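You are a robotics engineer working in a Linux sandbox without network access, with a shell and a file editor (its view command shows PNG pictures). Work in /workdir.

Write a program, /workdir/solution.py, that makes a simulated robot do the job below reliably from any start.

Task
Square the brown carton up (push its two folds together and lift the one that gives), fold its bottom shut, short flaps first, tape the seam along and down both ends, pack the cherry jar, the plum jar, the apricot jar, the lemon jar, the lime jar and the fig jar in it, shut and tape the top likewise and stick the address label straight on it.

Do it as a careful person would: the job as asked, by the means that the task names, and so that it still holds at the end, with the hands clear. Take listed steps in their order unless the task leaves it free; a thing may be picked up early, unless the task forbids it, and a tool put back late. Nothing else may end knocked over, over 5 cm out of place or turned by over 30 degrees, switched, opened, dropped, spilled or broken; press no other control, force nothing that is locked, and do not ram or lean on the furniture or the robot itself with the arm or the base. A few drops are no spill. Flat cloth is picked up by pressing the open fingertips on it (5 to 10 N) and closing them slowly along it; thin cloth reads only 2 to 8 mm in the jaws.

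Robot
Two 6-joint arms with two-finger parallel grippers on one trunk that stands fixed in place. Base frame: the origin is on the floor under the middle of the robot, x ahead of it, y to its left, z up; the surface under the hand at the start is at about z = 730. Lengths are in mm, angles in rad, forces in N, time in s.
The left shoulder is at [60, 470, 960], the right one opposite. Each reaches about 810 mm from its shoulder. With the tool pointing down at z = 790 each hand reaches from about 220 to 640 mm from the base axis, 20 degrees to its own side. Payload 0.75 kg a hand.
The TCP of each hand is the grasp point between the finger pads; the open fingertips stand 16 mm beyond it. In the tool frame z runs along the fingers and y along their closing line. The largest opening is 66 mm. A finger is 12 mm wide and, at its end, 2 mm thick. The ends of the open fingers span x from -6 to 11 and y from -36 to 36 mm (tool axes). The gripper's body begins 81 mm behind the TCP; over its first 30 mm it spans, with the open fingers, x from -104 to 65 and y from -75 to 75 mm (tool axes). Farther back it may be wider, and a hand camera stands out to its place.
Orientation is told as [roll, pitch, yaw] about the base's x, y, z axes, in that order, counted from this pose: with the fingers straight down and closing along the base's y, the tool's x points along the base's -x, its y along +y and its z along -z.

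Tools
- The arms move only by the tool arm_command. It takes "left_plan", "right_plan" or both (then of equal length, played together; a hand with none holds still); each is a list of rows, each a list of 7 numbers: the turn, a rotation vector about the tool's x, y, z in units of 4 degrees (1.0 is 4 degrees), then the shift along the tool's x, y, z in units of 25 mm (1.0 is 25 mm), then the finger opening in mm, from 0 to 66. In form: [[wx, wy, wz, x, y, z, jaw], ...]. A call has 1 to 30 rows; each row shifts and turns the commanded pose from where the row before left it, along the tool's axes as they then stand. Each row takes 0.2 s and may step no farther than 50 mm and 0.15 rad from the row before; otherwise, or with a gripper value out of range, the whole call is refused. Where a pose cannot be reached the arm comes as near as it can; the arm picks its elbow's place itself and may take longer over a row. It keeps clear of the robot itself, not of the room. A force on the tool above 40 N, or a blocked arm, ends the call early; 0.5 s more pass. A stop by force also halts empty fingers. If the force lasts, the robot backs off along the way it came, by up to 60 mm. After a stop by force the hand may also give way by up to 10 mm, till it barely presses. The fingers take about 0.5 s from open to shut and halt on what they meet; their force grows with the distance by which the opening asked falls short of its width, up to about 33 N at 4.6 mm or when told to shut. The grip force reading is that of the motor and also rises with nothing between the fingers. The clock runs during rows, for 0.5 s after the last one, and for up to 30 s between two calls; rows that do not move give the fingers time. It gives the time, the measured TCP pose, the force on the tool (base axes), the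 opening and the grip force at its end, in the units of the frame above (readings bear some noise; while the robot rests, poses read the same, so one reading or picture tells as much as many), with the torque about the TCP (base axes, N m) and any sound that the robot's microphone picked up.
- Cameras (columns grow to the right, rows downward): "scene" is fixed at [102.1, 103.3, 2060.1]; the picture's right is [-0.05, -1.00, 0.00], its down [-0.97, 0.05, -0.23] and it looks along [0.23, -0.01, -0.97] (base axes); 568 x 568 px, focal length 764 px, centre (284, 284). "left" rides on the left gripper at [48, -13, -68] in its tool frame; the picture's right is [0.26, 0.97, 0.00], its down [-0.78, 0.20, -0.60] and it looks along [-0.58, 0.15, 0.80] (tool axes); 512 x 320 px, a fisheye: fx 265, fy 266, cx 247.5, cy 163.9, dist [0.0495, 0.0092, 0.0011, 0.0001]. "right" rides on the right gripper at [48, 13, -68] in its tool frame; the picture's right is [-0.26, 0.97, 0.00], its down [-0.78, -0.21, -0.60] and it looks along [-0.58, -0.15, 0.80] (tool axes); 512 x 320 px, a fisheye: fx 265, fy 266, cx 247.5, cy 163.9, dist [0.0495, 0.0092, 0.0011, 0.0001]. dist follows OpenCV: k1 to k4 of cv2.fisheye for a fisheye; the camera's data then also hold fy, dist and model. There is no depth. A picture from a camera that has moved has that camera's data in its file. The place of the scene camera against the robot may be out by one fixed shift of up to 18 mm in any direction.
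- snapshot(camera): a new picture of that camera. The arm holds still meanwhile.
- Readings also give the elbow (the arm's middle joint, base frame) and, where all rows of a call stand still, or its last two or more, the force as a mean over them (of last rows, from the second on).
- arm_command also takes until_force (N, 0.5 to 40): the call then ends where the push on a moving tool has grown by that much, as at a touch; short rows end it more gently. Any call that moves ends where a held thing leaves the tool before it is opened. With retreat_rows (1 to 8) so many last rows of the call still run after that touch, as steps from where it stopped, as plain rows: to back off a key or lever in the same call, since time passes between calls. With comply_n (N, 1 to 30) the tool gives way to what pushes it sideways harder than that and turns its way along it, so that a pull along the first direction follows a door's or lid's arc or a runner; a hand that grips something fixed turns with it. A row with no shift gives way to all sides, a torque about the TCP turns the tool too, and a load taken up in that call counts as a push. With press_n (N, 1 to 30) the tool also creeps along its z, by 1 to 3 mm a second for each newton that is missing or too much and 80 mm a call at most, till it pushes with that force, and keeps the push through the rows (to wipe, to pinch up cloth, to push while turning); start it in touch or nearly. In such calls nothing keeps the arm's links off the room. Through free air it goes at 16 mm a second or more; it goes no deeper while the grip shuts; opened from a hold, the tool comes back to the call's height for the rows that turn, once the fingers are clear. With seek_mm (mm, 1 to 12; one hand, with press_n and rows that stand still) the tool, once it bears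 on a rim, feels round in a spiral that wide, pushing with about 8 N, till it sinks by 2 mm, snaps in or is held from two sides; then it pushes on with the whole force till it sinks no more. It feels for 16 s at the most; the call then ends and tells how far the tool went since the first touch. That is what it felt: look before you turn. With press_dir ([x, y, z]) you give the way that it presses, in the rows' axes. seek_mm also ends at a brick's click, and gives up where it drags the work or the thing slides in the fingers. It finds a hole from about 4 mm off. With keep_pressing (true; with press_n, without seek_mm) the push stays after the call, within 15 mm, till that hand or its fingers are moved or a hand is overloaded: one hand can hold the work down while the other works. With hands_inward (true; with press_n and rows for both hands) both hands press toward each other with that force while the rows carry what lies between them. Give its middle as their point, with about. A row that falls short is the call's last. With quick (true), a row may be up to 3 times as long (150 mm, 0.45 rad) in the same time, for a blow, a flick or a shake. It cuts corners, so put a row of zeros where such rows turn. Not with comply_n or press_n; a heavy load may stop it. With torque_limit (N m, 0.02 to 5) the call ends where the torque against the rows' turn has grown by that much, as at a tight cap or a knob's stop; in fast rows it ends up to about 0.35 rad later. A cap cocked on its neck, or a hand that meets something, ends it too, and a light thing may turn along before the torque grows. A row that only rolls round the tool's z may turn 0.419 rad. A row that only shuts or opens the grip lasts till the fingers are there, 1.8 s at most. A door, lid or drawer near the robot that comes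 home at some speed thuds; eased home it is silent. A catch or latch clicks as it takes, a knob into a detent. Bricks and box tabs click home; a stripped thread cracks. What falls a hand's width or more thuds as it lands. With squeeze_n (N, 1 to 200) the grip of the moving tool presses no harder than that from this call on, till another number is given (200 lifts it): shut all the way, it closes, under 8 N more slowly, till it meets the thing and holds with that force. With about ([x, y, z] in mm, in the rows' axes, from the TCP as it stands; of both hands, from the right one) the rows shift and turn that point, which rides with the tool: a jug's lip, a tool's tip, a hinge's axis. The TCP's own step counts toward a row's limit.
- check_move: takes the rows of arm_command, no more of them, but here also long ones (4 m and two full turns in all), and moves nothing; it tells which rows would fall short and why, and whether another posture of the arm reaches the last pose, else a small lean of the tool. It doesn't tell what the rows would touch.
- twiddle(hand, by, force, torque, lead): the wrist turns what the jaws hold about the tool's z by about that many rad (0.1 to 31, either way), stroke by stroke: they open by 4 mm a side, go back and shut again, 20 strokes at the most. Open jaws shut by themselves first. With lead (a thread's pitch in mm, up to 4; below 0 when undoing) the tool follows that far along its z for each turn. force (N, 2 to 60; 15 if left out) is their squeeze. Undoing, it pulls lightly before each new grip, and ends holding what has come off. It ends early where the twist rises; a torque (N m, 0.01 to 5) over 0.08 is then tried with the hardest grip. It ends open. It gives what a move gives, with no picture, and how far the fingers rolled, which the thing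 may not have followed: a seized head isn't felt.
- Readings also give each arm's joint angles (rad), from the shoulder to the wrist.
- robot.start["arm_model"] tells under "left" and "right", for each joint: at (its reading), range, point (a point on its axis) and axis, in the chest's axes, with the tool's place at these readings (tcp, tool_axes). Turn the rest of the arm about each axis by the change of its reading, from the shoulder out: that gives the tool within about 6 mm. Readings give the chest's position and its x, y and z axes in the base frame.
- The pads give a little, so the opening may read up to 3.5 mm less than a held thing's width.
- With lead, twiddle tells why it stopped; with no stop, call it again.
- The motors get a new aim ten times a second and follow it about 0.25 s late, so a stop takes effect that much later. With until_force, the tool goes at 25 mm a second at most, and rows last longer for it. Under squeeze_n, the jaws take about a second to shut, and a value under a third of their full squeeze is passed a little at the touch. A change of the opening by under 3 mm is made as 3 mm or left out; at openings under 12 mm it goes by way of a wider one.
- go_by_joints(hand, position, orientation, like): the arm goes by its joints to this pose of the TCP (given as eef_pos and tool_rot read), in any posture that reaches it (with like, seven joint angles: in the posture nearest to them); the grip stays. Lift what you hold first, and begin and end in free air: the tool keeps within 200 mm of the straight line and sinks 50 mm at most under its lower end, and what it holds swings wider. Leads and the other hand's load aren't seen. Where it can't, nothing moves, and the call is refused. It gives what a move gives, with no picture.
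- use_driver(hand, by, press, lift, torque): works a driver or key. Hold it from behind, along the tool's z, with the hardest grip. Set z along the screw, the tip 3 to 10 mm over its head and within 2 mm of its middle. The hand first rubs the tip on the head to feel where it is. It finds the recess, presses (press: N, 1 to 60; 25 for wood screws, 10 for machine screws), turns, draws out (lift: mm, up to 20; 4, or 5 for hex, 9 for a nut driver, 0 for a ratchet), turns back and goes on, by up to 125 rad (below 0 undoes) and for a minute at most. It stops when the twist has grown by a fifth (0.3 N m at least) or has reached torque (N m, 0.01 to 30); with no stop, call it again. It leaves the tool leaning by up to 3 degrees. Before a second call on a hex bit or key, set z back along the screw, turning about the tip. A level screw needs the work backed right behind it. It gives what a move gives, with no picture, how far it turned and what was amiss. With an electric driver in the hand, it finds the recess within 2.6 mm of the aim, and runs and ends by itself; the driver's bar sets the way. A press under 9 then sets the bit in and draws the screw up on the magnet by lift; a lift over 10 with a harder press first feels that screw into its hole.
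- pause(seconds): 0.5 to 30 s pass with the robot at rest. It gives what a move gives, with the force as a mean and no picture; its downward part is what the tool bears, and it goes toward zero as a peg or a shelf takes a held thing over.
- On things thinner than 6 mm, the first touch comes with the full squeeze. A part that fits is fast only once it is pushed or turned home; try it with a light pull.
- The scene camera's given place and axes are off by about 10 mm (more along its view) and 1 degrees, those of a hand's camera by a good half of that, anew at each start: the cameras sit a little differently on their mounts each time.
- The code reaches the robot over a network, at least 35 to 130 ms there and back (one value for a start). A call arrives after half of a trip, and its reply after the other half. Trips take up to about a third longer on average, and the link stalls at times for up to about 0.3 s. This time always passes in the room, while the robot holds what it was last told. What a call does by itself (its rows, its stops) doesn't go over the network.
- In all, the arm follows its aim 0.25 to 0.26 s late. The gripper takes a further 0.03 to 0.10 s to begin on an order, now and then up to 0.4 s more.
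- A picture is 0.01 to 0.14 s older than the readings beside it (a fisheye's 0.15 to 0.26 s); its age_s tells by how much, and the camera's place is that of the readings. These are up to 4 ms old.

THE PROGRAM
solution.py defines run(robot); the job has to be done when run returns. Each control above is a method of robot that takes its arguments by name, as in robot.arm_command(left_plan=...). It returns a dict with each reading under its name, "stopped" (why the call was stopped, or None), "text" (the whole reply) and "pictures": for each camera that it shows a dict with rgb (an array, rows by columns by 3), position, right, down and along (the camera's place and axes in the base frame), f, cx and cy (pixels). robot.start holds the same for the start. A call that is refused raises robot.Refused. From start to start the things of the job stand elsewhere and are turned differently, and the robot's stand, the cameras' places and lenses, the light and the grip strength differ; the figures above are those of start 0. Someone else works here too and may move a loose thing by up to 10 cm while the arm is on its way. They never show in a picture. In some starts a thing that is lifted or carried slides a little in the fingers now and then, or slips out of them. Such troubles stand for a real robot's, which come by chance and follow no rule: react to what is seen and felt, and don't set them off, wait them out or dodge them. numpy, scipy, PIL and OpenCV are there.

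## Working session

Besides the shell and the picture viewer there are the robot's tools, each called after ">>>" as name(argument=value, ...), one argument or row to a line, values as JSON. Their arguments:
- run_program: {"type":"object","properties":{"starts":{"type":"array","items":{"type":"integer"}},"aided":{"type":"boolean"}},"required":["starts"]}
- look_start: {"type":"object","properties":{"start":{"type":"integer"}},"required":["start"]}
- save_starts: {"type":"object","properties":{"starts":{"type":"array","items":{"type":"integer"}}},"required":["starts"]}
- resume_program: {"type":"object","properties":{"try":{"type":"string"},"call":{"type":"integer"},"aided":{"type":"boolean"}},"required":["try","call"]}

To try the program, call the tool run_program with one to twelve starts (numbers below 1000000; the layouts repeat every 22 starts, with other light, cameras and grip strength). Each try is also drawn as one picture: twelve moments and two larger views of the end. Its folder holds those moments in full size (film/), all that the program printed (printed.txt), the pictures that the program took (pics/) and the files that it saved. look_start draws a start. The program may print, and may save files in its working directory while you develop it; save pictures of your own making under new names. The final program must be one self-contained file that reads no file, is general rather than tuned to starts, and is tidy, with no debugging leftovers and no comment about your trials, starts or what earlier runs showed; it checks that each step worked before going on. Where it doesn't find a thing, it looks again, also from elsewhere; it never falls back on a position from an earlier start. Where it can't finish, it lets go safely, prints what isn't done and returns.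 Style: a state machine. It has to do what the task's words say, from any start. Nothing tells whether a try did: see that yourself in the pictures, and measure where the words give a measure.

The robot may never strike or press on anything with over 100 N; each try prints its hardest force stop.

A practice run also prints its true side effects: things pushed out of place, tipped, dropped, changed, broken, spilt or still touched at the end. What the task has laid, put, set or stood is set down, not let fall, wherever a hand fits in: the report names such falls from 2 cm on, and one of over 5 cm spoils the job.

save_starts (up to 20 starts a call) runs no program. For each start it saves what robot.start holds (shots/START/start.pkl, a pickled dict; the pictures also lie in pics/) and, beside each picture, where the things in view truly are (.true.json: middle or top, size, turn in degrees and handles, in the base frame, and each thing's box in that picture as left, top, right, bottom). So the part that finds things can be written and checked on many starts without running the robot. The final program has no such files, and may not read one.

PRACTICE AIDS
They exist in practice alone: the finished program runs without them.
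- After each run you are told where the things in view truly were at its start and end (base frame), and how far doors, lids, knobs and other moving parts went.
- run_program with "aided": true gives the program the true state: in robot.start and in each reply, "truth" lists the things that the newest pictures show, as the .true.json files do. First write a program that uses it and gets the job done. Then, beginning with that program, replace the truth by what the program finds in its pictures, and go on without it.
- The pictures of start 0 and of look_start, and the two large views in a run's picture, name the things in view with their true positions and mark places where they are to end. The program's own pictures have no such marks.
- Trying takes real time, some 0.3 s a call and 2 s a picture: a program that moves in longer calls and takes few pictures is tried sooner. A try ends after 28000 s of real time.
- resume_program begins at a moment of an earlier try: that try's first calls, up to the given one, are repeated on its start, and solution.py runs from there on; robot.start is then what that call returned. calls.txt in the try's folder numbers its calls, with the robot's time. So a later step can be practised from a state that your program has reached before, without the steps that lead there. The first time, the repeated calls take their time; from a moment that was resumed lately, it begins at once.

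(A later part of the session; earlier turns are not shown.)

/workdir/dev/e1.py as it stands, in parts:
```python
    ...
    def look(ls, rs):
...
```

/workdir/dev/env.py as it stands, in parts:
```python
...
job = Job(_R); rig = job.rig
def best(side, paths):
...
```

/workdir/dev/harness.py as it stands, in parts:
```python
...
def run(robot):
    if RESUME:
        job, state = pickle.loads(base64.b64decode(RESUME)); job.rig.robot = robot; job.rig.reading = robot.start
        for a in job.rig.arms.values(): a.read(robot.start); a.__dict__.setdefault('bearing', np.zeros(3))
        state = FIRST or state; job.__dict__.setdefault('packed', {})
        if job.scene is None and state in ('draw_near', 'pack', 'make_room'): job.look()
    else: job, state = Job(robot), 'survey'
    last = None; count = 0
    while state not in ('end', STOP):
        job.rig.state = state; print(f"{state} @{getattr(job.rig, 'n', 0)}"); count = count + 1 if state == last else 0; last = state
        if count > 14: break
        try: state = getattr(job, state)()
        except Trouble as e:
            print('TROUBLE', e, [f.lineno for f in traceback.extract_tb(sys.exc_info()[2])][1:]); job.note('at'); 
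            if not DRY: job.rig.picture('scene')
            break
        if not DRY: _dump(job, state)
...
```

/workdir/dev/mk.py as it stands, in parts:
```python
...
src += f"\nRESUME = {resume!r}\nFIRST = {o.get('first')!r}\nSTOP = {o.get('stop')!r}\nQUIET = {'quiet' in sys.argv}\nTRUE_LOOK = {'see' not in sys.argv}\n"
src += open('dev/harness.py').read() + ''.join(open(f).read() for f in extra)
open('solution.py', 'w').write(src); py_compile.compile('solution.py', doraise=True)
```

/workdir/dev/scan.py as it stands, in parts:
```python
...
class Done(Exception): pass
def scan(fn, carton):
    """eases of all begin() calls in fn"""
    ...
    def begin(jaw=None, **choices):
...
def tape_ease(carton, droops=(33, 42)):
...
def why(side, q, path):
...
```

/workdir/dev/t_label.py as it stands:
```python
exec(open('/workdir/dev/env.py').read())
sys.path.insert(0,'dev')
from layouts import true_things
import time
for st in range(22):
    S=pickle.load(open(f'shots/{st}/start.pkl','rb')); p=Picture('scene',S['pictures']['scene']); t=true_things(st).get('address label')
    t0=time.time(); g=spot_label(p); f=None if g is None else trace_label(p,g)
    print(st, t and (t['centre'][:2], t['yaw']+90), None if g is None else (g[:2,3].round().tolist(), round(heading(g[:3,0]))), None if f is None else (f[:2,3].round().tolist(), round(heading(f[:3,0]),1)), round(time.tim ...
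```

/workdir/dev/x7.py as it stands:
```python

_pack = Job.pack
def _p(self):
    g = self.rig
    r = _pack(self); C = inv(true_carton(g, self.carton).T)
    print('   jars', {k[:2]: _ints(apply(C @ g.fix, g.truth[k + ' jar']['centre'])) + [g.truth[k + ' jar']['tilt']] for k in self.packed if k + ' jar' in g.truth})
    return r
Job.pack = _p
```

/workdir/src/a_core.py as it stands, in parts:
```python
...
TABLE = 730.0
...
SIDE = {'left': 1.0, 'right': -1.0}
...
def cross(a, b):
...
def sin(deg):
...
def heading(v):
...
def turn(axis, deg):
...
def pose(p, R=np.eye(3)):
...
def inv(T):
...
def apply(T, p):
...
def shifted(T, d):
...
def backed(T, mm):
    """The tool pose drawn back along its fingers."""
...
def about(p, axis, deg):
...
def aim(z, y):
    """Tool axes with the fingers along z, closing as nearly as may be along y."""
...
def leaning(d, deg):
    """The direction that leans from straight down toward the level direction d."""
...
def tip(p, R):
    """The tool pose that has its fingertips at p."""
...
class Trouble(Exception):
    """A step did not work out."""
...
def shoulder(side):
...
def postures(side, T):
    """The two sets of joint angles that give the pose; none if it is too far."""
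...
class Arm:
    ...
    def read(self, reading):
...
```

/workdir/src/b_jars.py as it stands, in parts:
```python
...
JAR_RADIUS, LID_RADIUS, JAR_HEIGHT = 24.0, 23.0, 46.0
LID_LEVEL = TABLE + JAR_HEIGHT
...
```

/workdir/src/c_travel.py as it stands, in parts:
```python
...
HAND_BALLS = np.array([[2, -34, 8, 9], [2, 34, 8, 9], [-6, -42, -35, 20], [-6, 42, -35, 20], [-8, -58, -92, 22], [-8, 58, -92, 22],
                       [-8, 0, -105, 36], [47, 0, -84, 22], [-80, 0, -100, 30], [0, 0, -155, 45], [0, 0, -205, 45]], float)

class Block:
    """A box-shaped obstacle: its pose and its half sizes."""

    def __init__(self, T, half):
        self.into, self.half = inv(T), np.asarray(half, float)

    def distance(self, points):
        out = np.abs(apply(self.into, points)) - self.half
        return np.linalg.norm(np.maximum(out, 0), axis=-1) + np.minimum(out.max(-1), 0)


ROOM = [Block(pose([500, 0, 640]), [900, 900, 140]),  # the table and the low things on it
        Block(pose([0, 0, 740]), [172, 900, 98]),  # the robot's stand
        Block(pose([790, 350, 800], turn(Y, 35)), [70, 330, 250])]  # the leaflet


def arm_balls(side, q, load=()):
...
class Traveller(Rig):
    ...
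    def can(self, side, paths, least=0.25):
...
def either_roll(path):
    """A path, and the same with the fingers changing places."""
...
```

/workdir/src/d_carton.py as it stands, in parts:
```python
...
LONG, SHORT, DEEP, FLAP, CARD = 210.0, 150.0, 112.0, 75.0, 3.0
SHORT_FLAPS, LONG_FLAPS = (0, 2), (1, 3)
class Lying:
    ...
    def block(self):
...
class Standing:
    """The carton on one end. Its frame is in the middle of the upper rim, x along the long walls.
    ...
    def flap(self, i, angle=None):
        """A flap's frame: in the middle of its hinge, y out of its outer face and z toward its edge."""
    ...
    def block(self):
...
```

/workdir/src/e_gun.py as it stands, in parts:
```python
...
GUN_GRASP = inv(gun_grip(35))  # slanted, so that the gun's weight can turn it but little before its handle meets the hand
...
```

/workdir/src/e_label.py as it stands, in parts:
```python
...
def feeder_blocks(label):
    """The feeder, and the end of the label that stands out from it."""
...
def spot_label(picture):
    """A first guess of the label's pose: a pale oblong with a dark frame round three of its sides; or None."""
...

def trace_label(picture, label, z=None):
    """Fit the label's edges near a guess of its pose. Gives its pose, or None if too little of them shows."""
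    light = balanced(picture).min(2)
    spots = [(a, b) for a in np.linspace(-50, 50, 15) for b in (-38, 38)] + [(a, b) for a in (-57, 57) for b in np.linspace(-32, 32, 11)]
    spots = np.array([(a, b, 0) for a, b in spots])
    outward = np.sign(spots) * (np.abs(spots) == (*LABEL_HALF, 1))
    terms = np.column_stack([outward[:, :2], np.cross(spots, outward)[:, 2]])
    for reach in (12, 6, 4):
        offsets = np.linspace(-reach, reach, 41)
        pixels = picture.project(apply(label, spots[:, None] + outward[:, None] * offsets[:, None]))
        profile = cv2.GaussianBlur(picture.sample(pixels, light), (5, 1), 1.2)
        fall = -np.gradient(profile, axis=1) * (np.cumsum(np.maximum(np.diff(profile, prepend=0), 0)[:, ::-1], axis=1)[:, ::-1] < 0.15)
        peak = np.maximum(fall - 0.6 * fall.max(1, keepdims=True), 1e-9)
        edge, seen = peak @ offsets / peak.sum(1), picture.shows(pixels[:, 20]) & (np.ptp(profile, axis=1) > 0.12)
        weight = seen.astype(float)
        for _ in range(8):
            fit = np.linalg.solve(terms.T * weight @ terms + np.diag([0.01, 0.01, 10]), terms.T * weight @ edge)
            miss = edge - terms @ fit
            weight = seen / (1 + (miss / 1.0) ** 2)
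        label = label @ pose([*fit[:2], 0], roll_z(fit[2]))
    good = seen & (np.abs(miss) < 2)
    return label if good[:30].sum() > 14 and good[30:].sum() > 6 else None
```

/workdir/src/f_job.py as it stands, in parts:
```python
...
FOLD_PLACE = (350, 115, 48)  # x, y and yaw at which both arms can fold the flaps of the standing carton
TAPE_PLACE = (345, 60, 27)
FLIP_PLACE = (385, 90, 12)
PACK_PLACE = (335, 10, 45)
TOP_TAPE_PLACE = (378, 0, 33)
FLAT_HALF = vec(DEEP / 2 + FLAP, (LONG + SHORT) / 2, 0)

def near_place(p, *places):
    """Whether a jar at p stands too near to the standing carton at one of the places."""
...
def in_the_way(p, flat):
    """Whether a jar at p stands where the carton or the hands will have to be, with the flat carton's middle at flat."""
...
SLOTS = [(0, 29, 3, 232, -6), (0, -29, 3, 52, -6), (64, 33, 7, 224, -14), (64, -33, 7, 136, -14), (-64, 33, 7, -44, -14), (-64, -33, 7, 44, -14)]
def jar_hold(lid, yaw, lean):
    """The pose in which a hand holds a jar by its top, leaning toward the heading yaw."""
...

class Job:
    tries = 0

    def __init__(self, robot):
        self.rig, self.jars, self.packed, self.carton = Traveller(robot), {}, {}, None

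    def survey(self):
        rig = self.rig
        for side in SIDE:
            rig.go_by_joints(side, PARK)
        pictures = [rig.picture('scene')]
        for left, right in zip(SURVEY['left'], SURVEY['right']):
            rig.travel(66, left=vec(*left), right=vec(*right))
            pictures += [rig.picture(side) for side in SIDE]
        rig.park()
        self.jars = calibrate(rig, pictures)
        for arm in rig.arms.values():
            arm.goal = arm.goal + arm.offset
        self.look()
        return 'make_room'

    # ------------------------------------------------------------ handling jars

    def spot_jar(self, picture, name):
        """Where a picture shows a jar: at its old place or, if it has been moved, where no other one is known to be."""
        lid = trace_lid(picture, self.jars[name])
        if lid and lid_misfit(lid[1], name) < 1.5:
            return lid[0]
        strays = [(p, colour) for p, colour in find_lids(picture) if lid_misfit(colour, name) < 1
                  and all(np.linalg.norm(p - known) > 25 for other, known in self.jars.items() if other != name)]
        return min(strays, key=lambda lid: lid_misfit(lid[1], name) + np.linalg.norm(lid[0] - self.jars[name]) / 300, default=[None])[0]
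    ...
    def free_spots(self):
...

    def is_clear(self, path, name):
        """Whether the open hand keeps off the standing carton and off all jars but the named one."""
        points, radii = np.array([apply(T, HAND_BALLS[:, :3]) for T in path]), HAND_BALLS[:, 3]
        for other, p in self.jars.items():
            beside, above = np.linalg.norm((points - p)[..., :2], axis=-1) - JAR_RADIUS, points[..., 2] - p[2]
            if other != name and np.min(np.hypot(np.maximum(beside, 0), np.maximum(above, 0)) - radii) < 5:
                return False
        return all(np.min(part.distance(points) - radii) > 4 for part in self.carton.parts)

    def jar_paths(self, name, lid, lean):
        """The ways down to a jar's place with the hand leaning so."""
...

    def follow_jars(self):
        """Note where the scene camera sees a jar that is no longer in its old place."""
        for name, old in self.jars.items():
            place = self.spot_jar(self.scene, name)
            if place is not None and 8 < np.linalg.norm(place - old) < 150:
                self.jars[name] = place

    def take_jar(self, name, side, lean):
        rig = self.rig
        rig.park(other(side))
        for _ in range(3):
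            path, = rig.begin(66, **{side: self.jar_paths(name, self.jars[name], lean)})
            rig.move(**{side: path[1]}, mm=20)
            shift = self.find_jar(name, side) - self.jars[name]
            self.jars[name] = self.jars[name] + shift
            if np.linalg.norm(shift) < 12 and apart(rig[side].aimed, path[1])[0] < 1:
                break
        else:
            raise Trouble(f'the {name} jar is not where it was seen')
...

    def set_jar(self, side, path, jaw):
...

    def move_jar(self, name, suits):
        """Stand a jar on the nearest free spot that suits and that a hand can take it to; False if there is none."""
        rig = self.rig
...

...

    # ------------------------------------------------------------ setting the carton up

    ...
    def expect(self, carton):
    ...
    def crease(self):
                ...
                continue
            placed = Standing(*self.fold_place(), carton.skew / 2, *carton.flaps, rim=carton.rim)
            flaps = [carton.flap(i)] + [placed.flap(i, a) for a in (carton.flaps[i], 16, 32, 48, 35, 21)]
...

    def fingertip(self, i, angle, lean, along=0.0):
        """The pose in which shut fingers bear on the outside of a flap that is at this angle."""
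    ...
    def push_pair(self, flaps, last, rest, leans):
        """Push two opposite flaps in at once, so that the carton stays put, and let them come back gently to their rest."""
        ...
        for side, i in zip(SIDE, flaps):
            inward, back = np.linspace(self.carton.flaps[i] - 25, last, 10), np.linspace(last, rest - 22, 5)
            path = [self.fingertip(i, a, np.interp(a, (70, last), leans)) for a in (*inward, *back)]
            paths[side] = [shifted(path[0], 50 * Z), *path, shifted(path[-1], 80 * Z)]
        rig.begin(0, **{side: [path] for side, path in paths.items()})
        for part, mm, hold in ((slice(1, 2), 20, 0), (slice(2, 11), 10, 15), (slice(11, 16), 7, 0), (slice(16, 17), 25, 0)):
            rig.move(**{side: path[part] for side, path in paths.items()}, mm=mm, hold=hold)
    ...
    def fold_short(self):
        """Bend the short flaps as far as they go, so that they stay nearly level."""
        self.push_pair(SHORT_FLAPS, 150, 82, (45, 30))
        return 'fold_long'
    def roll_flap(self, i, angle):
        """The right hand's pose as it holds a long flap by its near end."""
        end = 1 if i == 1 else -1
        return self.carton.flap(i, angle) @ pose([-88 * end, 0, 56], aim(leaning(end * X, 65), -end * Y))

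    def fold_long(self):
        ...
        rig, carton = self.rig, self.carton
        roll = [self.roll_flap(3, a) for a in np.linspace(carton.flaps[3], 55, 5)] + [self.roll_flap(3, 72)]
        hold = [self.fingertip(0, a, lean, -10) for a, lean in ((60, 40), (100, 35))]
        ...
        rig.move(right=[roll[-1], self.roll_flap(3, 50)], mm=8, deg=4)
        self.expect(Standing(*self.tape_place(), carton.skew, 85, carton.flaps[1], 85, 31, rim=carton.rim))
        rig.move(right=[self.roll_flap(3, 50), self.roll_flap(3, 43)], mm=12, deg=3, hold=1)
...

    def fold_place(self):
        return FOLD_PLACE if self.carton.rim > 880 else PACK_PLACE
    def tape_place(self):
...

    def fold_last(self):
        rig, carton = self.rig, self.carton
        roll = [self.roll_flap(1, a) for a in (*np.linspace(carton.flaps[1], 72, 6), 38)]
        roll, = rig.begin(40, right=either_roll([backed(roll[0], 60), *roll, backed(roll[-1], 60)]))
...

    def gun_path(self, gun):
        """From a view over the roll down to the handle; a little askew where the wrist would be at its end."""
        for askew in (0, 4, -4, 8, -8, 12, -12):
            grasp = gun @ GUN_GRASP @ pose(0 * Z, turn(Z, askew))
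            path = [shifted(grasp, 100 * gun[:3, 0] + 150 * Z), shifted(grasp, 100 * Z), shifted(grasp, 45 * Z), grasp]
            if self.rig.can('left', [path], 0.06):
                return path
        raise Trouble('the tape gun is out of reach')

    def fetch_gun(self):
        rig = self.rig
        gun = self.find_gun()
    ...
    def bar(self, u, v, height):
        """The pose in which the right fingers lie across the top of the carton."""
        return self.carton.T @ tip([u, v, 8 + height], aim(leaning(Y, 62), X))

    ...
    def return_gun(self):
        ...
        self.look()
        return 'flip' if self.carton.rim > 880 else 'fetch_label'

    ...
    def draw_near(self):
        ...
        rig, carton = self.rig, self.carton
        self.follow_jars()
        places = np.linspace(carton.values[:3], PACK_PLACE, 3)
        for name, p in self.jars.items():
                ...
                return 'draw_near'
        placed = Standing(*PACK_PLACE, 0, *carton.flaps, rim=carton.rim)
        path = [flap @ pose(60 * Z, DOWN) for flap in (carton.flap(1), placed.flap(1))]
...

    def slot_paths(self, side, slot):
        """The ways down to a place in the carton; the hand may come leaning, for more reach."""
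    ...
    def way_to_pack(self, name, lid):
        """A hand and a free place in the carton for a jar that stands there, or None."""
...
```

```bash
cd /workdir; python3 - <<'E'
p='src/e_label.py'; s=open(p).read()
s=s.replace("fall = -np.gradient(profile, axis=1) * (np.cumsum(np.maximum(np.diff(profile, prepend=0), 0)[:, ::-1], axis=1)[:, ::-1] < 0.15)",
"fall = np.gradient(np.maximum.accumulate(profile[:, ::-1], axis=1), axis=1)[:, ::-1]")
s=s.replace("def trace_label(picture, label, z=None):","def trace_label(picture, label):")
open(p,'w').write(s)

p='src/c_travel.py'; s=open(p).read()
s=s.replace('''class Block:
    """A box-shaped obstacle: its pose and its half sizes."""

    def __init__(self, T, half):
        self.into, self.half = inv(T), np.asarray(half, float)

    def distance(self, points):
        out = np.abs(apply(self.into, points)) - self.half
        return np.linalg.norm(np.maximum(out, 0), axis=-1) + np.minimum(out.max(-1), 0)
''','''class Block:
    """A box-shaped obstacle: its pose and its half sizes, and a radius by which it is larger all round."""

    def __init__(self, T, half, radius=0.0):
        self.into, self.half, self.radius = inv(T), np.asarray(half, float), radius

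    def distance(self, points):
        out = np.abs(apply(self.into, points)) - self.half
        return np.linalg.norm(np.maximum(out, 0), axis=-1) + np.minimum(out.max(-1), 0) - self.radius


def is_clear(path, blocks, balls=HAND_BALLS):
    """Whether the hand keeps off the blocks in all of these poses."""
    points = np.array([apply(T, balls[:, :3]) for T in path])
    return all(np.min(block.distance(points) - balls[:, 3]) > 4 for block in blocks)
''')
open(p,'w').write(s)

p='src/f_job.py'; s=open(p).read()
s=s.replace("TOP_TAPE_PLACE = (378, 0, 33)\n","OPEN_CARTON = Standing(*PACK_PLACE, 0, -44, -44, -44, -44, rim=TABLE + CARD + DEEP)\n")
s=s.replace('''class Job:
    tries = 0
''','''def jar_paths(lid, lean, blocks):
    """The clear ways down to a jar's place with the hand leaning so."""
    holds = [jar_hold(lid, yaw, lean) for yaw in range(0, 360, 15)]
    paths = [[shifted(backed(T, 40), 55 * Z), shifted(backed(T, 40), 25 * Z), backed(T, 30), T] for T in holds]
    return [path for path in paths if is_clear(path, blocks)]


def slot_paths(carton, side, slot):
    """The ways down to a place in the carton; the hand may come leaning, for more reach."""
    u, v, floor, yaw, lean = slot
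    lid = apply(carton.T, [u, v, 0]) * (1, 1, 0) + (LID_LEVEL + floor + 1) * Z
    T, axis = jar_hold(lid, carton.yaw + yaw, lean), cross(lid - shoulder(side), Z)
    return [[shifted(about(lid, axis, tilt) @ T, 175 * Z), shifted(about(lid, axis, tilt / 3) @ T, 115 * Z), shifted(T, 60 * Z), T]
            for tilt in (0, 12, 24)]


class Job:
    tries = 0
''')
s=s.replace('''        self.look()
        return 'make_room'

    # ------------------------------------------------------------ handling jars''','''        self.look()
        self.find_label()
        return 'make_room'

    def find_label(self):
        guess = spot_label(self.scene)
        self.label = None if guess is None else trace_label(self.scene, guess)
        if self.label is None:
            raise Trouble('the label is not to be seen')
        self.rig.blocks['feeder'] = feeder_blocks(self.label)[0]

    # ------------------------------------------------------------ handling jars''')
a=s.index('    def is_clear(self'); b=s.index('    def follow_jars')
s=s[:a]+'''    def obstacles(self, name, carton=None):
        """What a hand must keep off when it takes the named jar."""
        jars = [Block(pose(p - 40 * Z), [0, 0, 20], JAR_RADIUS + 2) for other, p in self.jars.items() if other != name]
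        return [*(carton or self.carton).parts, *feeder_blocks(self.label), *jars]

    def holds(self, lid, blocks):
        """The hands and leans with which a jar can be taken from a place."""
        ways = [(lean, jar_paths(lid, lean, blocks)) for lean in (12, 28, -28, 42, -42)]
        return [(side, lean) for lean, paths in ways for side in ('right', 'left') if self.rig.can(side, paths, 0.2)]

    def stays_in_reach(self, lid):
        """Whether a jar can still be taken from a place when the carton stands open."""
        return bool(self.holds(lid, [*OPEN_CARTON.parts, *feeder_blocks(self.label)]))

'''+s[b:]
s=s.replace("path, = rig.begin(66, **{side: self.jar_paths(name, self.jars[name], lean)})","path, = rig.begin(66, **{side: jar_paths(self.jars[name], lean, self.obstacles(name))})")
a=s.index('    def move_jar(self'); b=s.index('    # ------------------------------------------------------------ setting the carton up')
s=s[:a]+'''    def move_jar(self, name, *wishes):
        """Stand a jar on the nearest free spot that meets the first wish that can be met; False if there is none."""
        rig, blocks = self.rig, self.obstacles(name)
        holds = self.holds(self.jars[name], blocks)
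        spots = sorted((spot for spot in self.free_spots() if all(np.linalg.norm(spot - p) > 70 for other, p in self.jars.items() if other != name)),
                       key=lambda spot: np.linalg.norm(spot - self.jars[name]))
        for spot in (spot for wish in wishes for spot in spots if holds and wish(spot)):
            for side, lean in holds:
                paths = jar_paths(spot, lean, blocks)
                if rig.can(side, paths, 0.2):
                    self.take_jar(name, side, lean)
                    self.set_jar(side, *rig.begin(**{side: paths}), jaw=62)
                    self.jars[name] = spot
                    return True
        return False

    def clear_away(self, hinders):
        """Move one jar that hinders, or that would be out of reach for packing; False if none can or need be moved."""
        self.follow_jars()
        for name, p in sorted(self.jars.items(), key=lambda jar: jar[1][1]):
            if hinders(p) or not self.stays_in_reach(p):
                wishes = [lambda spot: not hinders(spot) and self.way_to_pack(name, spot, OPEN_CARTON, SLOTS[2:]),
                          lambda spot: not hinders(spot) and self.stays_in_reach(spot),
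                          lambda spot: hinders(p) and not hinders(spot)]
                if self.move_jar(name, *wishes):
                    self.look()
                    return True
        return False

    def make_room(self):
        flat = self.carton.middle
        return 'make_room' if self.clear_away(lambda p: in_the_way(p, flat)) else 'slide'

'''+s[b:]
a=s.index("        self.follow_jars()\n        places = np.linspace"); b=s.index("        placed = Standing(*PACK_PLACE, 0, *carton.flaps")
s=s[:a]+'''        if self.clear_away(lambda p: near_place(p, *np.linspace(carton.values[:3], PACK_PLACE, 3))):
            return 'draw_near'
'''+s[b:]
a=s.index('    def slot_paths(self')
s=s[:a]+'''    def way_to_pack(self, name, lid, carton, slots):
        """A hand and one of the places in the carton for a jar that stands there, or None."""
        for lean in sorted({slot[-1] for slot in slots}, key=abs):
            paths = jar_paths(lid, lean, self.obstacles(name, carton))
            for side in (side for side in ('right', 'left') if self.rig.can(side, paths, 0.15)):
                for slot in slots:
                    if slot[-1] == lean and self.rig.can(side, slot_paths(carton, side, slot), 0.08):
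                        return side, slot
        return None

    def pack(self):
        """Pack the next jar that can be had, if need be by way of a handier spot."""
        if not self.jars:
            return 'raise_long'
        self.follow_jars()
        carton, free = self.carton, [slot for slot in SLOTS if slot not in self.packed.values()]
        for name in (name for name in JARS if name in self.jars):
            way = self.way_to_pack(name, self.jars[name], carton, free)
            if way:
                side, slot = way
                self.take_jar(name, side, slot[-1])
                self.set_jar(side, *self.rig.begin(**{side: slot_paths(carton, side, slot)}), jaw=55)
                self.packed[name] = slot
                del self.jars[name]
            if way or self.move_jar(name, lambda spot: self.way_to_pack(name, spot, carton, free)):
                self.look()
                return 'pack'
        raise Trouble(f"out of reach: {', '.join(self.jars)}")

    def raise_long(self):
        self.push_pair(LONG_FLAPS, 28, -8, (45, 45))
        return 'fold_short'
'''
a=s.index("            inward, back = np.linspace"); b=s.index("        rig.begin(0, **{side: [path] for side")
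s=s[:a]+'''            start = self.carton.flaps[i]
            inward, back = np.linspace(max(start - 25, -35), last, 10), np.linspace(last, rest - 22, 5)
            path = [self.fingertip(i, a, np.interp(a, (70, max(last, 71)), leans)) for a in (*inward, *back)]
            outside = shifted(path[0], max(FLAP * sin(-start) - 10, 0) * self.carton.flap(i, 0)[:3, 1])
            paths[side] = [shifted(outside, 50 * Z), outside, *path, shifted(path[-1], 80 * Z)]
'''+s[b:]
s=s.replace("((slice(1, 2), 20, 0), (slice(2, 11), 10, 15), (slice(11, 16), 7, 0), (slice(16, 17), 25, 0))","((slice(1, 2), 20, 0), (slice(2, 12), 10, 15 * (last > 90)), (slice(12, 17), 7, 0), (slice(17, 18), 25, 0))")
s=s.replace("self.push_pair(SHORT_FLAPS, 150, 82, (45, 30))","self.push_pair(SHORT_FLAPS, *((132, 72) if self.packed else (150, 82)), (45, 30))")
s=s.replace("placed = Standing(*self.fold_place(), carton.skew / 2","placed = Standing(*FOLD_PLACE, carton.skew / 2")
s=s.replace("self.expect(Standing(*self.tape_place(), carton.skew, 85,","self.expect(Standing(*(carton.values[:3] if self.packed else TAPE_PLACE), carton.skew, 85,")
a=s.index('    def fold_place(self'); b=s.index('    def fold_last')
s=s[:a]+s[b:]
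a=s.index('    def gun_path(self'); b=s.index('    def fetch_gun')
s=s[:a]+'''    def gun_path(self, gun):
        """From a view over the roll down to the handle; a little askew where the wrist would be at its end."""
        for askew in (0, 4, -4, 8, -8, 12, -12):
            grasp = gun @ GUN_GRASP
            grasp = about(grasp[:3, 3], Z, askew) @ grasp
            path = [shifted(grasp, 40 * gun[:3, 0] + 170 * Z), shifted(grasp, 100 * Z), shifted(grasp, 45 * Z), grasp]
            if self.rig.can('left', [path], 0.08):
                return path
        raise Trouble('the tape gun is out of reach')

'''+s[b:]
s=s.replace("return 'flip' if self.carton.rim > 880 else 'fetch_label'","return 'fetch_label' if self.packed else 'flip'")
open(p,'w').write(s)
p='dev/harness.py'; s=open(p).read()
s=s.replace("        if job.scene is None and state in ('draw_near', 'pack', 'make_room'): job.look()\n","        if job.scene is None and state in ('draw_near', 'pack', 'make_room', 'fetch_label'): job.look()\n        if not hasattr(job, 'label'): job.look(); job.find_label(); print('  label', job.label[:3, 3], heading(job.label[:3, 0]))\n")
open(p,'w').write(s)
E
timeout 200 python3 dev/t_label.py | awk '{print $1, $(NF-3), $(NF-2), $(NF-1)}' | tr '\n' ';'
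cat > dev/g8.py <<'E'
exec(open('/workdir/dev/scan.py').read())
job.packed={'a':1}
for place in ((335,10,45),(340,5,40),(345,0,42)):
    print(place)
    S=lambda *f: Standing(*place,0,*f,rim=845)
    print(' raise',scan(job.raise_long,S(-44,-44,-44,-44)))
    print(' short',scan(job.fold_short,S(-44,-8,-44,-8)))
    print(' long',scan(job.fold_long,S(72,-8,72,-8)))
    print(' last',scan(job.fold_last,S(85,-8,85,31)))
    print(' press',scan(job.press_long,S(85,31,85,31)))
    print(' hold',scan(job.hold_shut,S(85,51,85,51)), 'tape', tape_ease(S(85,51,85,51)))
    print(' slots',[[round(float(best(s,slot_paths(S(0,0,0,0),s,slot))),2) for s in SIDE] for slot in SLOTS])
E
timeout 200 python3 dev/g8.py
```

```text
0 ([640.0, -124.0], 14.1);1 ([568.0, -131.0], -0.9);2 ([641.0, -140.0], 0.5);3 ([658.0, -108.0], 19.3);4 ([666.0, -102.0], -5.8);5 ([628.0, -132.0], -20.5);6 ([621.0, -127.0], -0.8);7 -175.0], 8) None;8 -139.0], 0) None;9 ([540.0, -195.0], 13.3);10 ([606.0, -113.0], 0.2);11 ([633.0, -184.0], 4.1);12 -130.0], 0) None;13 ([671.0, -139.0], -14.7);14 -34.0], 40) None;15 ([649.0, -174.0], -15.4);16 -184.0], 0) None;17 ([565.0, -23.0], -0.0);18 ([610.0, -99.0], 0.7);19 ([623.0, -125.0], -0.4);20 ([612.0, -126.0], -1.1);21 ([622.0, 88.0], -19.8);(335, 10, 45)
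 raise l0.35 r0.35
 short l0.35 r0.35
 long r0.07 l0.35
 last r0.13f
 press l0.35 r0.35
 hold r0.10 tape 0.31 0.35
 slots [[0.35, 0.33], [0.33, 0.24], [0.35, 0.17], [0.35, 0.16], [0.31, 0.35], [0.33, 0.35]]
(340, 5, 40)
 raise l0.27 r0.35
 short l0.14 r0.35
 long r0.04 l0.35
 last r0.12f
 press l0.23 r0.35
 hold r0.18 tape 0.35 0.35
 slots [[0.35, 0.33], [0.3, 0.25], [0.33, 0.18], [0.35, 0.17], [0.3, 0.35], [0.32, 0.35]]
(345, 0, 42)
 raise l0.35 r0.35
 short l0.20 r0.35
 long r0.10 l0.35
 last r0.16f
 press l0.30 r0.35
 hold r0.15 tape 0.35 0.35
 slots [[0.33, 0.34], [0.27, 0.26], [0.31, 0.19], [0.33, 0.18], [0.27, 0.35], [0.29, 0.35]]
```

```bash
cd /workdir; cat > dev/g8.py <<'E'
exec(open('/workdir/dev/scan.py').read())
job.packed={'a':1}
def wh(side,path):
    return [why(side,q,path) for q in postures(side,path[0])]
for place in ((335,10,45),(345,0,45),(350,5,45),(345,60,27),(350,115,48)):
    S=lambda *f: Standing(*place,0,*f,rim=845 if place[1]<50 else 917)
    print(place); job.carton=S(72,-8,72,-8)
    for a0 in (-8,0):
        roll=[job.roll_flap(3,a) for a in np.linspace(a0,72,6)]; print(' long',a0,wh('right',[backed(roll[0],60),*roll]))
    roll=[job.roll_flap(1,a) for a in np.linspace(-8,72,6)]
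    for P in either_roll([backed(roll[0],60),*roll]): print(' last',wh('right',P))
    print(' hold',wh('right',[job.bar(50, 38, 85), job.bar(50, 38, 55), job.bar(50, 24, 0)]), wh('right',[job.bar(50,24,18),job.bar(50, -50, 18), job.bar(0, -50, 0)]))
E
timeout 200 python3 dev/g8.py
```

```text
(335, 10, 45)
 long -8 ['q3=0.10 stand=0.08', 'q5=-1.71 stand=0.08']
 long 0 ['stand=0.08', 'q5=0.14 stand=0.08']
 last ['q3=-0.19 stand=-0.05', 'q5=-1.40 stand=-0.05']
 last ['q3=-0.19 q5=-1.40 stand=0.13', 'stand=0.13']
 hold ['q1=0.10', 'q1=0.10 q4=0.30'] ['q1=0.08', 'q1=0.08 q4=0.21']
(345, 0, 45)
 long -8 ['q3=0.02 stand=0.10', 'q5=-1.69 stand=0.10']
 long 0 ['q3=0.24 stand=0.10', 'q5=0.09 stand=0.10']
 last ['q3=-0.24 stand=-0.05', 'q5=-1.41 stand=-0.05']
 last ['q3=-0.24 q5=-1.41 stand=0.19', 'stand=0.19']
 hold ['q1=0.10', 'q1=0.10 q4=0.27'] ['q1=0.06', 'q1=0.06 q4=0.18']
(350, 5, 45)
 long -8 ['q3=0.02 stand=0.10', 'q5=-1.70 stand=0.10']
 long 0 ['q3=0.23 stand=0.10', 'q5=0.10 stand=0.10']
 last ['q3=-0.25 stand=-0.05', 'q5=-1.41 stand=-0.05']
 last ['q3=-0.25 q5=-1.41 stand=0.23', 'stand=0.23']
 hold ['q1=0.05', 'q1=0.05 q4=0.25'] ['q1=-0.01', 'q1=-0.01 q4=0.15']
(345, 60, 27)
 long -8 ['', '']
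 long 0 ['', '']
 last ['', 'q5=-1.01']
 last ['q5=-1.01', '']
 hold ['q1=0.27', 'q1=0.27'] ['q1=0.29', 'q1=0.29']
(350, 115, 48)
 long -8 ['', 'q5=0.27']
 long 0 ['', '']
 last ['q3=-0.23', 'q5=-1.46']
 last ['q3=-0.23 q5=-1.46', '']
 hold [] []
```

```bash
cd /workdir; cat > dev/g8.py <<'E'
exec(open('/workdir/dev/scan.py').read())
job.packed={'a':1}
import itertools
def rf(i,a,lean):
    end = 1 if i == 1 else -1
    return job.carton.flap(i, a) @ pose([-88 * end, 0, 56], aim(leaning(end * X, lean), -end * Y))
out=[]
for x,y,yaw in itertools.product((335,345,355,365),(-5,10,25),(30,35,40,45,50)):
    place=(x,y,yaw); S=lambda *f: Standing(*place,0,*f,rim=845)
    d={}
    for k,fn,c in (('raise',job.raise_long,S(-44,-44,-44,-44)),('short',job.fold_short,S(-44,-8,-44,-8)),('press',job.press_long,S(85,31,85,31)),('spread',job.spread,S(0,0,0,0))):
        d[k]=min(float(t[1:].rstrip('f')) for t in scan(fn,c).split())
    job.carton=S(72,-4,72,-4)
    for lean in (65,55):
        roll=[rf(3,a,lean) for a in np.linspace(-4,72,6)]; d[f'long{lean}']=best('right',[[backed(roll[0],60),*roll]])
        roll=[rf(1,a,lean) for a in np.linspace(-4,72,6)]; d[f'last{lean}']=best('right',either_roll([backed(roll[0],60),*roll]))
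    d['hold']=best('right',[[job.bar(50, 38, 55), job.bar(50, 24, 0),job.bar(50, -50, 18), job.bar(0, -50, 0)]])
    d['slots']=min(best('right',slot_paths(S(0,0,0,0),'right',slot)) for slot in SLOTS)
    d['slotsL']=min(best('left',slot_paths(S(0,0,0,0),'left',slot)) for slot in SLOTS)
    d['tape']=min(map(float,tape_ease(S(85,51,85,51)).split()))
    sc=min(max(min(d['long65'],d['last65']),min(d['long55'],d['last55'])),*[v for k,v in d.items() if k[:4] not in ('long','last')])
    out.append((sc,place,d))
for sc,place,d in sorted(out,key=lambda t:-t[0])[:10]: print(place,round(sc,2),' '.join(f'{k}={v:.2f}' for k,v in d.items()))
E
timeout 500 python3 dev/g8.py
```

```text
(345, -5, 45) 0.09 raise=0.35 short=0.29 press=0.35 spread=0.28 long65=0.10 last65=0.19 long55=0.13 last55=0.31 hold=0.09 slots=0.20 slotsL=0.24 tape=0.34
(335, 10, 45) 0.08 raise=0.35 short=0.35 press=0.35 spread=0.29 long65=0.08 last65=0.13 long55=0.03 last55=0.24 hold=0.08 slots=0.16 slotsL=0.31 tape=0.31
(335, -5, 45) 0.08 raise=0.35 short=0.33 press=0.35 spread=0.30 long65=0.08 last65=0.13 long55=0.03 last55=0.24 hold=0.14 slots=0.22 slotsL=0.26 tape=0.33
(345, 25, 40) 0.03 raise=0.21 short=0.19 press=0.18 spread=0.11 long65=0.09 last65=0.14 long55=0.06 last55=0.24 hold=0.08 slots=0.03 slotsL=0.35 tape=0.33
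(355, -5, 45) 0.01 raise=0.32 short=0.23 press=0.34 spread=0.25 long65=0.07 last65=0.25 long55=0.10 last55=0.35 hold=0.01 slots=0.17 slotsL=0.22 tape=0.35
(345, 10, 45) 0.01 raise=0.33 short=0.32 press=0.33 spread=0.26 long65=0.10 last65=0.19 long55=0.13 last55=0.31 hold=0.01 slots=0.13 slotsL=0.30 tape=0.32
(335, 25, 45) -0.0 raise=0.34 short=0.35 press=0.32 spread=0.27 long65=0.08 last65=0.13 long55=0.03 last55=0.24 hold=-0.00 slots=0.07 slotsL=0.35 tape=0.30
(335, -5, 40) -0.01 raise=0.32 short=0.15 press=0.27 spread=0.17 long65=-0.01 last65=0.10 long55=-0.04 last55=0.18 hold=0.23 slots=0.23 slotsL=0.27 tape=0.35
(335, 10, 40) -0.01 raise=0.28 short=0.22 press=0.24 spread=0.16 long65=-0.01 last65=0.10 long55=-0.04 last55=0.18 hold=0.18 slots=0.16 slotsL=0.32 tape=0.33
(335, 25, 40) -0.01 raise=0.24 short=0.26 press=0.21 spread=0.14 long65=-0.01 last65=0.10 long55=-0.04 last55=0.18 hold=0.13 slots=0.08 slotsL=0.35 tape=0.31
```

```bash
cd /workdir; python3 - <<'E'
p='src/f_job.py'; s=open(p).read()
s=s.replace("PACK_PLACE = (335, 10, 45)","PACK_PLACE = (344, 2, 46)")
s=s.replace("aim(leaning(end * X, 65), -end * Y))","aim(leaning(end * X, 60), -end * Y))")
s=s.replace("return self.carton.T @ tip([u, v, 8 + height], aim(leaning(Y, 62), X))","return self.carton.T @ tip([u + 4, v, 8 + height], turn(Z, -9) @ aim(leaning(Y, 62), X))")
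s=s.replace("self.push_pair(LONG_FLAPS, 28, -8, (45, 45))","self.push_pair(LONG_FLAPS, 30, -5, (45, 45))")
open(p,'w').write(s)
E
cat > dev/g8.py <<'E'
exec(open('/workdir/dev/scan.py').read())
job.packed={'a':1}
for place in ((344,2,46),(348,6,44),(340,-2,48),(340,6,44),(348,-2,48)):
    S=lambda *f: Standing(*place,0,*f,rim=845)
    print(place,' raise',scan(job.raise_long,S(-44,-44,-44,-44)),' short',scan(job.fold_short,S(-44,-8,-44,-8)),' long',scan(job.fold_long,S(72,-5,72,-5)),' last',scan(job.fold_last,S(85,-5,85,31)),' press',scan(job.press_long,S(85,31,85,31)),' hold',scan(job.hold_shut,S(85,51,85,51)), round(best('right',[[job.bar(50, 38, 55), job.bar(50, 24, 0),job.bar(50, -50, 18), job.bar(0, -50, 0)]]),2), 'tape', tape_ease(S(85,51,85,51)))
E
timeout 200 python3 dev/g8.py;  python3 dev/mk.py from=075:draw_near stop=fetch_gun dev/x7.py
```

```text
(344, 2, 46)  raise l0.35 r0.33  short l0.33 r0.35  long r0.06 l0.35  last r0.26f  press l0.35 r0.34  hold r0.21 0.2 tape 0.33 0.35
(348, 6, 44)  raise l0.35 r0.35  short l0.27 r0.35  long r0.13 l0.35  last r0.26f  press l0.35 r0.34  hold r0.21 0.21 tape 0.34 0.35
(340, -2, 48)  raise l0.35 r0.30  short l0.35 r0.31  long r-0.08 l0.35  last r0.26f  press l0.35 r0.34  hold r0.21 0.19 tape 0.31 0.35
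(340, 6, 44)  raise l0.35 r0.35  short l0.31 r0.35  long r0.09 l0.35  last r0.20f  press l0.35 r0.35  hold r0.24 0.24 tape 0.33 0.35
(348, -2, 48)  raise l0.35 r0.26  short l0.35 r0.28  long r-1.22 l0.35  last r0.32f  press l0.35 r0.31  hold r0.19 0.15 tape 0.33 0.35
resume 075_start0 332 332 595.1 s snapshot
```

>>> resume_program(
  try="075_start0",
  call=332,
  aided=true,
)

```text
start 0: the program ran to its end; ended at 1025 s after 264 calls; force stops 0; side effects: pc carton left top is still touched; pc carton right top is still touched; picture: runs/079_start0/film.png
truly, at the start (base frame, mm): cherry jar middle [352.0, -91.0, 753.0], turned 42.0 degrees; brown carton inside top [357.0, 255.0, 808.0], turned -90.0 degrees; plum jar middle [296.0, -181.0, 753.0], turned 144.0 degrees; apricot jar middle [512.0, -121.0, 753.0], turned -179.0 degrees; lemon jar middle [577.0, 97.0, 753.0], turned -28.0 degrees; lime jar middle [504.0, -38.0, 753.0], turned -81.0 degrees; fig jar middle [438.0, -191.0, 753.0], turned 176.0 degrees; address label middle [624.0, -114.0, 805.0], turned -76.0 degrees; brown carton back wall middle [406.0, 105.0, 741.0], turned to 178.0 degrees (shut 90.0, open 0.0); brown carton back bottom flap middle [312.0, 105.0, 741.0], turned to 0.0 degrees (shut 90.0, open 0.0); brown carton right wall middle [406.0, 75.0, 734.0], turned to 2.0 degrees (shut 90.0, open 0.0); brown carton right bottom flap middle [316.0, 75.0, 734.0], turned to -0.0 degrees (shut 90.0, open 0.0); brown carton back top flap middle [500.0, 105.0, 741.0], turned to 0.0 degrees (shut 90.0, open 0.0); brown carton left wall middle [407.0, 285.0, 738.0], turned to 2.0 degrees (shut 90.0, open 0.0); brown carton front bottom flap middle [313.0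, 255.0, 732.0], turned to 0.0 degrees (shut 90.0, open 0.0); brown carton left bottom flap middle [317.0, 285.0, 738.0], turned to 0.0 degrees (shut 90.0, open 0.0)
truly, at the end (base frame, mm): brown carton middle [321.0, 79.0, 787.0], turned 40.0 degrees; cherry jar middle [352.0, 45.0, 756.0], turned 105.0 degrees; brown carton inside top [370.0, 20.0, 738.0], turned 40.0 degrees; plum jar middle [387.0, 2.0, 756.0], turned -33.0 degrees; apricot jar middle [400.0, 83.0, 760.0], turned -176.0 degrees; lemon jar middle [433.0, 37.0, 760.0], turned 56.0 degrees; lime jar middle [307.0, 6.0, 760.0], turned -24.0 degrees; fig jar middle [342.0, -42.0, 760.0], turned -131.0 degrees; address label middle [624.0, -114.0, 805.0], turned -76.0 degrees; brown carton right top flap middle [452.0, 89.0, 877.0], turned to 0.5 degrees (shut 90.0, open 0.0); brown carton left top flap middle [283.0, -52.0, 877.0], turned to -9.9 degrees (shut 90.0, open 0.0); brown carton left wall middle [288.0, -48.0, 787.0], turned to 89.7 degrees (shut 90.0, open 0.0); brown carton right wall middle [452.0, 89.0, 787.0], turned to 89.7 degrees (shut 90.0, open 0.0); brown carton left bottom flap middle [317.0, -24.0, 735.0], turned to 89.7 degrees (shut 90.0, open 0.0); brown carton front top flap middle [323.0, 77.0, 881.0], turned to 5.0 degrees (shut 90.0, open 0.0); brown carton back top flap middle [417.0, -36.0, 881.0], turned to 5.2 degrees (shut 90.0, open 0.0)
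truly, parts that move: brown carton back wall turns from 90 (shut) to 0 (open) degrees: 178 at the start, 90.2 to 178 on the way, 90.3 at the end; brown carton back bottom flap turns from 90 (shut) to 0 (open) degrees: 0 at the start, 0 to 90.1 on the way, 90 at the end; brown carton right wall turns from 90 (shut) to 0 (open) degrees: 2 at the start, 2 to 89.8 on the way, 89.7 at the end; brown carton right bottom flap turns from 90 (shut) to 0 (open) degrees: -0 at the start, -0 to 89.9 on the way, 89.7 at the end; brown carton back top flap turns from 90 (shut) to 0 (open) degrees: 0 at the start, -85.3 to 26.8 on the way, 5.2 at the end; brown carton left wall turns from 90 (shut) to 0 (open) degrees: 2 at the start, 2 to 89.8 on the way, 89.7 at the end; brown carton front bottom flap turns from 90 (shut) to 0 (open) degrees: 0 at the start, 0 to 90.2 on the way, 90 at the end; brown carton left bottom flap turns from 90 (shut) to 0 (open) degrees: 0 at the start, 0 to 89.9 on the way, 89.7 at the end
,9] g46 S[350,4,43,0,-43,-40,-46,-43] t[0.0,-0.01,843.82]
  [929] look S[353,5,43,0,-43,-40,-46,-43] t[0.0,0.0,843.29]
   jars {'ch': [-1, 29, -88, 0], 'pl': [-1, -25, -89, 0], 'ap': [61, 28, -85, 0], 'le': [57, -29, -85, 0]}
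pack @538
  [939] at jar R e[-2,0,-3] 1d F[-3,-2,2] g66 S[354,4,43,0,-43,-40,-46,-43] t[0.0,-0.01,844.03]
  [942] lifted R e[0,-1,-5] 1d F[-1,0,-5] g47 S[354,4,43,0,-43,-40,-46,-43] t[0.0,-0.01,844.03]
  [954] jar down R e[0,0,-2] 0d F[2,1,1] g47 S[351,4,42,0,-43,-40,-46,-43] t[-0.0,0.0,843.65]
  [960] look S[346,4,41,0,-43,-40,-46,-42] t[0.0,-0.0,843.2]
   jars {'ch': [1, 29, -88, 0], 'pl': [0, -26, -89, 0], 'ap': [62, 27, -85, 0], 'le': [59, -29, -85, 0], 'li': [-60, 29, -85, 0]}
pack @558
  [969] at jar R e[0,1,1] 0d F[2,1,2] g66 S[347,2,41,0,-43,-40,-46,-42] t[0.0,-0.01,844.11]
  [973] lifted R e[0,1,-1] 1d F[-1,0,-4] g46 S[347,2,41,0,-43,-40,-46,-42] t[-0.01,-0.01,843.86]
  [984] jar down R e[-1,1,2] 0d F[2,1,7] g46 S[345,2,41,0,-43,-40,-46,-42] t[-0.01,-0.01,843.87]
  [991] look S[344,-4,43,0,-43,-40,-46,-42] t[-0.0,-0.0,843.2]
   jars {'ch': [1, 30, -88, 0], 'pl': [1, -25, -89, 0], 'ap': [62, 28, -85, 0], 'le': [59, -28, -85, 0], 'li': [-58, 29, -85, 0], 'fi': [-61, -30, -85, 0]}
pack @579
   jars {'ch': [1, 30, -88, 0], 'pl': [1, -25, -89, 0], 'ap': [62, 28, -85, 0], 'le': [59, -28, -85, 0], 'li': [-58, 29, -85, 0], 'fi': [-61, -30, -85, 0]}
raise_long @579
  [1000] pair L e[-3,0,1] 0d F[0,0,2] g0 R e[0,1,2] 1d F[2,1,2] g0 S[344,-4,43,0,-43,-40,-46,-42] t[-0.0,-0.0,843.39]
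  [1004] pair L e[0,-1,0] 0d F[-5,7,3] g0 R e[6,-2,1] 1d F[9,1,-1] g0 S[344,-4,43,0,-43,33,-46,27] t[-0.0,-0.0,843.13]
  [1006] pair L e[-1,-1,0] 0d F[2,-6,-2] g0 R e[3,1,4] 1d F[-6,-3,0] g0 S[344,-4,43,0,-43,5,-46,5] t[-0.0,-0.0,843.39]
  [1008] pair L e[-1,-2,1] 0d F[0,0,-4] g0 R e[2,0,1] 0d F[-1,0,-3] g0 S[344,-4,43,0,-43,5,-46,5] t[-0.0,-0.0,843.13]
  [1012] look S[344,-4,43,0,-43,5,-46,5] t[-0.0,-0.0,843.2]
fold_short @589
  [1021] pair L e[1,-1,0] 0d F[2,0,1] g0 R e[3,-2,-1] 1d F[-1,1,2] g0 S[344,-4,43,0,-43,5,-46,5] t[-0.0,-0.01,843.45]
  note: ['stopped in row 17 (left hand): the arm was blocked (hand on something outside); the commanded pose is now the measured one']
TROUBLE a move was cut short: stopped in row 17 (left hand): the arm was blocked (hand on something outside); the commanded pose is now the measured one [1325, 1318, 404, 428]
  [1025] at L e[0,0,0] 0d F[-5,5,-1] g0 R e[0,-1,0] 0d F[2,3,-3] g0 S[371,24,40,0,1,5,-10,5] t[0.0,0.0,843.22]
```

```bash
cd /workdir; grep -v spread runs/079_start0/printed.txt | cut -c1-125 | head -52; ls runs/079_start0/ck*
```

```text
  [595] look S[383,92,12,0,0,1,0,0] t[0.0,0.01,843.37]
  [595] look S[383,92,12,0,0,1,0,0] t[0.0,0.01,843.37]
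  label [ 625.52 -109.14  805.  ] 14.207215966453388
draw_near @334
  [604] at jar R e[4,2,2] 1d F[-2,-2,2] g66 S[382,91,11,0,0,1,0,1] t[-0.0,-0.0,843.67]
  [607] lifted R e[3,-1,3] 0d F[-1,0,-4] g46 S[382,91,11,0,0,1,0,1] t[-0.0,-0.0,843.67]
  [617] jar down R e[1,0,2] 0d F[1,-4,20] g46 S[383,91,11,0,0,1,0,1] t[0.0,-0.0,843.19]
  [624] look S[382,92,12,0,0,1,0,0] t[0.0,0.01,843.28]
draw_near @353
  [634] at jar R e[2,4,5] 1d F[-6,-6,3] g66 S[384,91,12,0,0,1,0,1] t[0.0,-0.0,843.7]
  [637] lifted R e[-2,2,-1] 0d F[-1,0,-4] g46 S[384,91,12,0,0,1,0,1] t[0.0,-0.0,843.7]
  [644] jar down R e[2,3,5] 1d F[-7,-5,8] g46 S[383,91,12,0,0,1,0,1] t[0.0,-0.0,843.25]
  [649] look S[382,92,12,0,0,1,0,0] t[0.0,0.01,843.28]
draw_near @372
  [657] pinched L e[0,-1,0] 0d F[1,0,8] g2 S[382,91,11,0,0,1,0,1] t[0.0,-0.0,843.22]
  [665] look S[346,0,45,0,0,0,0,1] t[0.0,0.0,843.2]
  [689] look S[345,0,44,0,0,-41,0,-43] t[0.0,-0.0,843.2]
  [716] look S[346,1,43,0,-44,-41,-46,-43] t[0.0,0.0,843.2]
pack @407
  [725] at jar R e[2,0,-1] 0d F[1,2,2] g66 S[346,0,42,0,-44,-41,-46,-43] t[-0.0,-0.01,843.8]
  [728] lifted R e[2,0,3] 0d F[-1,0,-5] g46 S[345,0,43,0,-44,-41,-46,-43] t[-0.0,-0.01,843.66]
  [739] jar down R e[0,1,0] 0d F[2,2,2] g46 S[345,1,43,0,-44,-41,-46,-43] t[-0.0,-0.01,843.68]
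  [746] look S[342,3,43,0,-43,-40,-46,-43] t[-0.0,-0.0,843.2]
   jars {'ch': [2, 27, -88, 0]}
pack @425
  [756] at jar R e[0,-1,-2] 0d F[-2,-3,2] g66 S[341,1,43,0,-43,-40,-46,-43] t[-0.01,-0.0,843.95]
  [760] lifted R e[3,0,1] 0d F[0,0,-5] g47 S[341,1,43,0,-43,-40,-46,-43] t[-0.0,-0.01,843.73]
  [767] jar down R e[0,-1,0] 1d F[1,1,1] g47 S[341,1,43,0,-43,-40,-46,-43] t[-0.01,-0.01,843.9]
  [772] look S[342,3,43,0,-43,-40,-46,-43] t[-0.0,0.0,843.29]
   jars {'ch': [2, 26, -88, 0]}
pack @443
  [781] at jar R e[1,0,-3] 1d F[1,1,2] g66 S[341,1,43,0,-43,-40,-46,-43] t[-0.01,-0.0,843.95]
  [784] lifted R e[3,0,0] 1d F[0,0,-4] g46 S[341,1,43,0,-43,-40,-46,-43] t[-0.0,-0.01,843.73]
  [797] jar down R e[0,1,0] 0d F[-1,3,2] g46 S[342,2,43,0,-43,-40,-46,-43] t[-0.0,-0.01,843.68]
  [803] look S[344,1,43,0,-43,-40,-46,-43] t[-0.0,0.0,843.2]
   jars {'ch': [1, 28, -88, 0], 'pl': [1, -26, -89, 0]}
pack @463
  [836] at jar R e[2,1,0] 0d F[-10,-7,4] g66 S[345,1,43,0,-43,-40,-46,-43] t[0.0,-0.01,843.83]
  [839] lifted R e[-1,-2,-5] 1d F[-1,0,-5] g46 S[345,1,43,0,-43,-40,-46,-43] t[0.01,-0.0,843.54]
  [853] jar down R e[5,-3,4] 1d F[-3,-6,4] g46 S[348,3,43,0,-43,-40,-46,-43] t[0.0,0.0,843.62]
  [861] look S[349,4,43,0,-43,-40,-46,-43] t[0.0,0.01,843.35]
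   jars {'ch': [1, 28, -88, 0], 'pl': [0, -26, -89, 0], 'ap': [62, 28, -85, 0]}
pack @496
  [871] at jar L e[2,-2,7] 1d F[-8,5,2] g66 S[350,4,43,0,-43,-40,-46,-43] t[0.0,-0.0,843.75]
  [874] lifted L e[1,1,-3] 0d F[0,0,-5] g46 S[350,4,43,0,-43,-40,-46,-43] t[0.0,-0.01,843.71]
  [881] jar down L e[3,-2,7] 1d F[-8,5,9] g46 S[350,4,43,0,-43,-40,-46,-43] t[0.01,-0.0,843.96]
  [887] look S[349,4,43,0,-43,-40,-46,-43] t[0.0,0.01,843.35]
   jars {'ch': [1, 28, -88, 0], 'pl': [0, -26, -89, 0], 'ap': [62, 28, -85, 0]}
pack @516
  [898] at jar L e[1,-2,6] 1d F[-6,4,2] g66 S[350,4,43,0,-43,-40,-46,-43] t[0.01,-0.0,843.96]
  [901] lifted L e[0,-1,-2] 0d F[-1,0,-5] g46 S[350,4,43,0,-43,-40,-46,-43] t[-0.0,0.0,843.22]
  [921] jar down L e[-3,-2,7] 1d F[-3,1,9] g46 S[350,4,43,0,-43,-40,-46,-43] t[0.0,-0.01,843.82]
runs/079_start0/ck_353_draw_near.pkl
runs/079_start0/ck_372_draw_near.pkl
runs/079_start0/ck_383_spread.pkl
runs/079_start0/ck_407_pack.pkl
runs/079_start0/ck_425_pack.pkl
runs/079_start0/ck_443_pack.pkl
runs/079_start0/ck_463_pack.pkl
runs/079_start0/ck_496_pack.pkl
runs/079_start0/ck_516_pack.pkl
runs/079_start0/ck_538_pack.pkl
runs/079_start0/ck_558_pack.pkl
runs/079_start0/ck_579_pack.pkl
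runs/079_start0/ck_579_raise_long.pkl
runs/079_start0/ck_589_fold_short.pkl
```

```bash
cd /workdir; python3 - <<'E'
p='src/f_job.py'; s=open(p).read()
s=s.replace("self.push_pair(LONG_FLAPS, 30, -5, (45, 45))","self.push_pair(LONG_FLAPS, -7, -8, (45, 45))")
s=s.replace("np.linspace(carton.flaps[3], 55, 5)]","np.linspace(max(carton.flaps[3], 0), 55, 5)]")
s=s.replace("(*np.linspace(carton.flaps[1], 72, 6), 38)]","(*np.linspace(max(carton.flaps[1], 0), 72, 6), 38)]")
open(p,'w').write(s)
E
python3 dev/mk.py from=079:raise_long stop=fetch_label
```

```text
resume 079_start0 579 579 990.8 s snapshot
```

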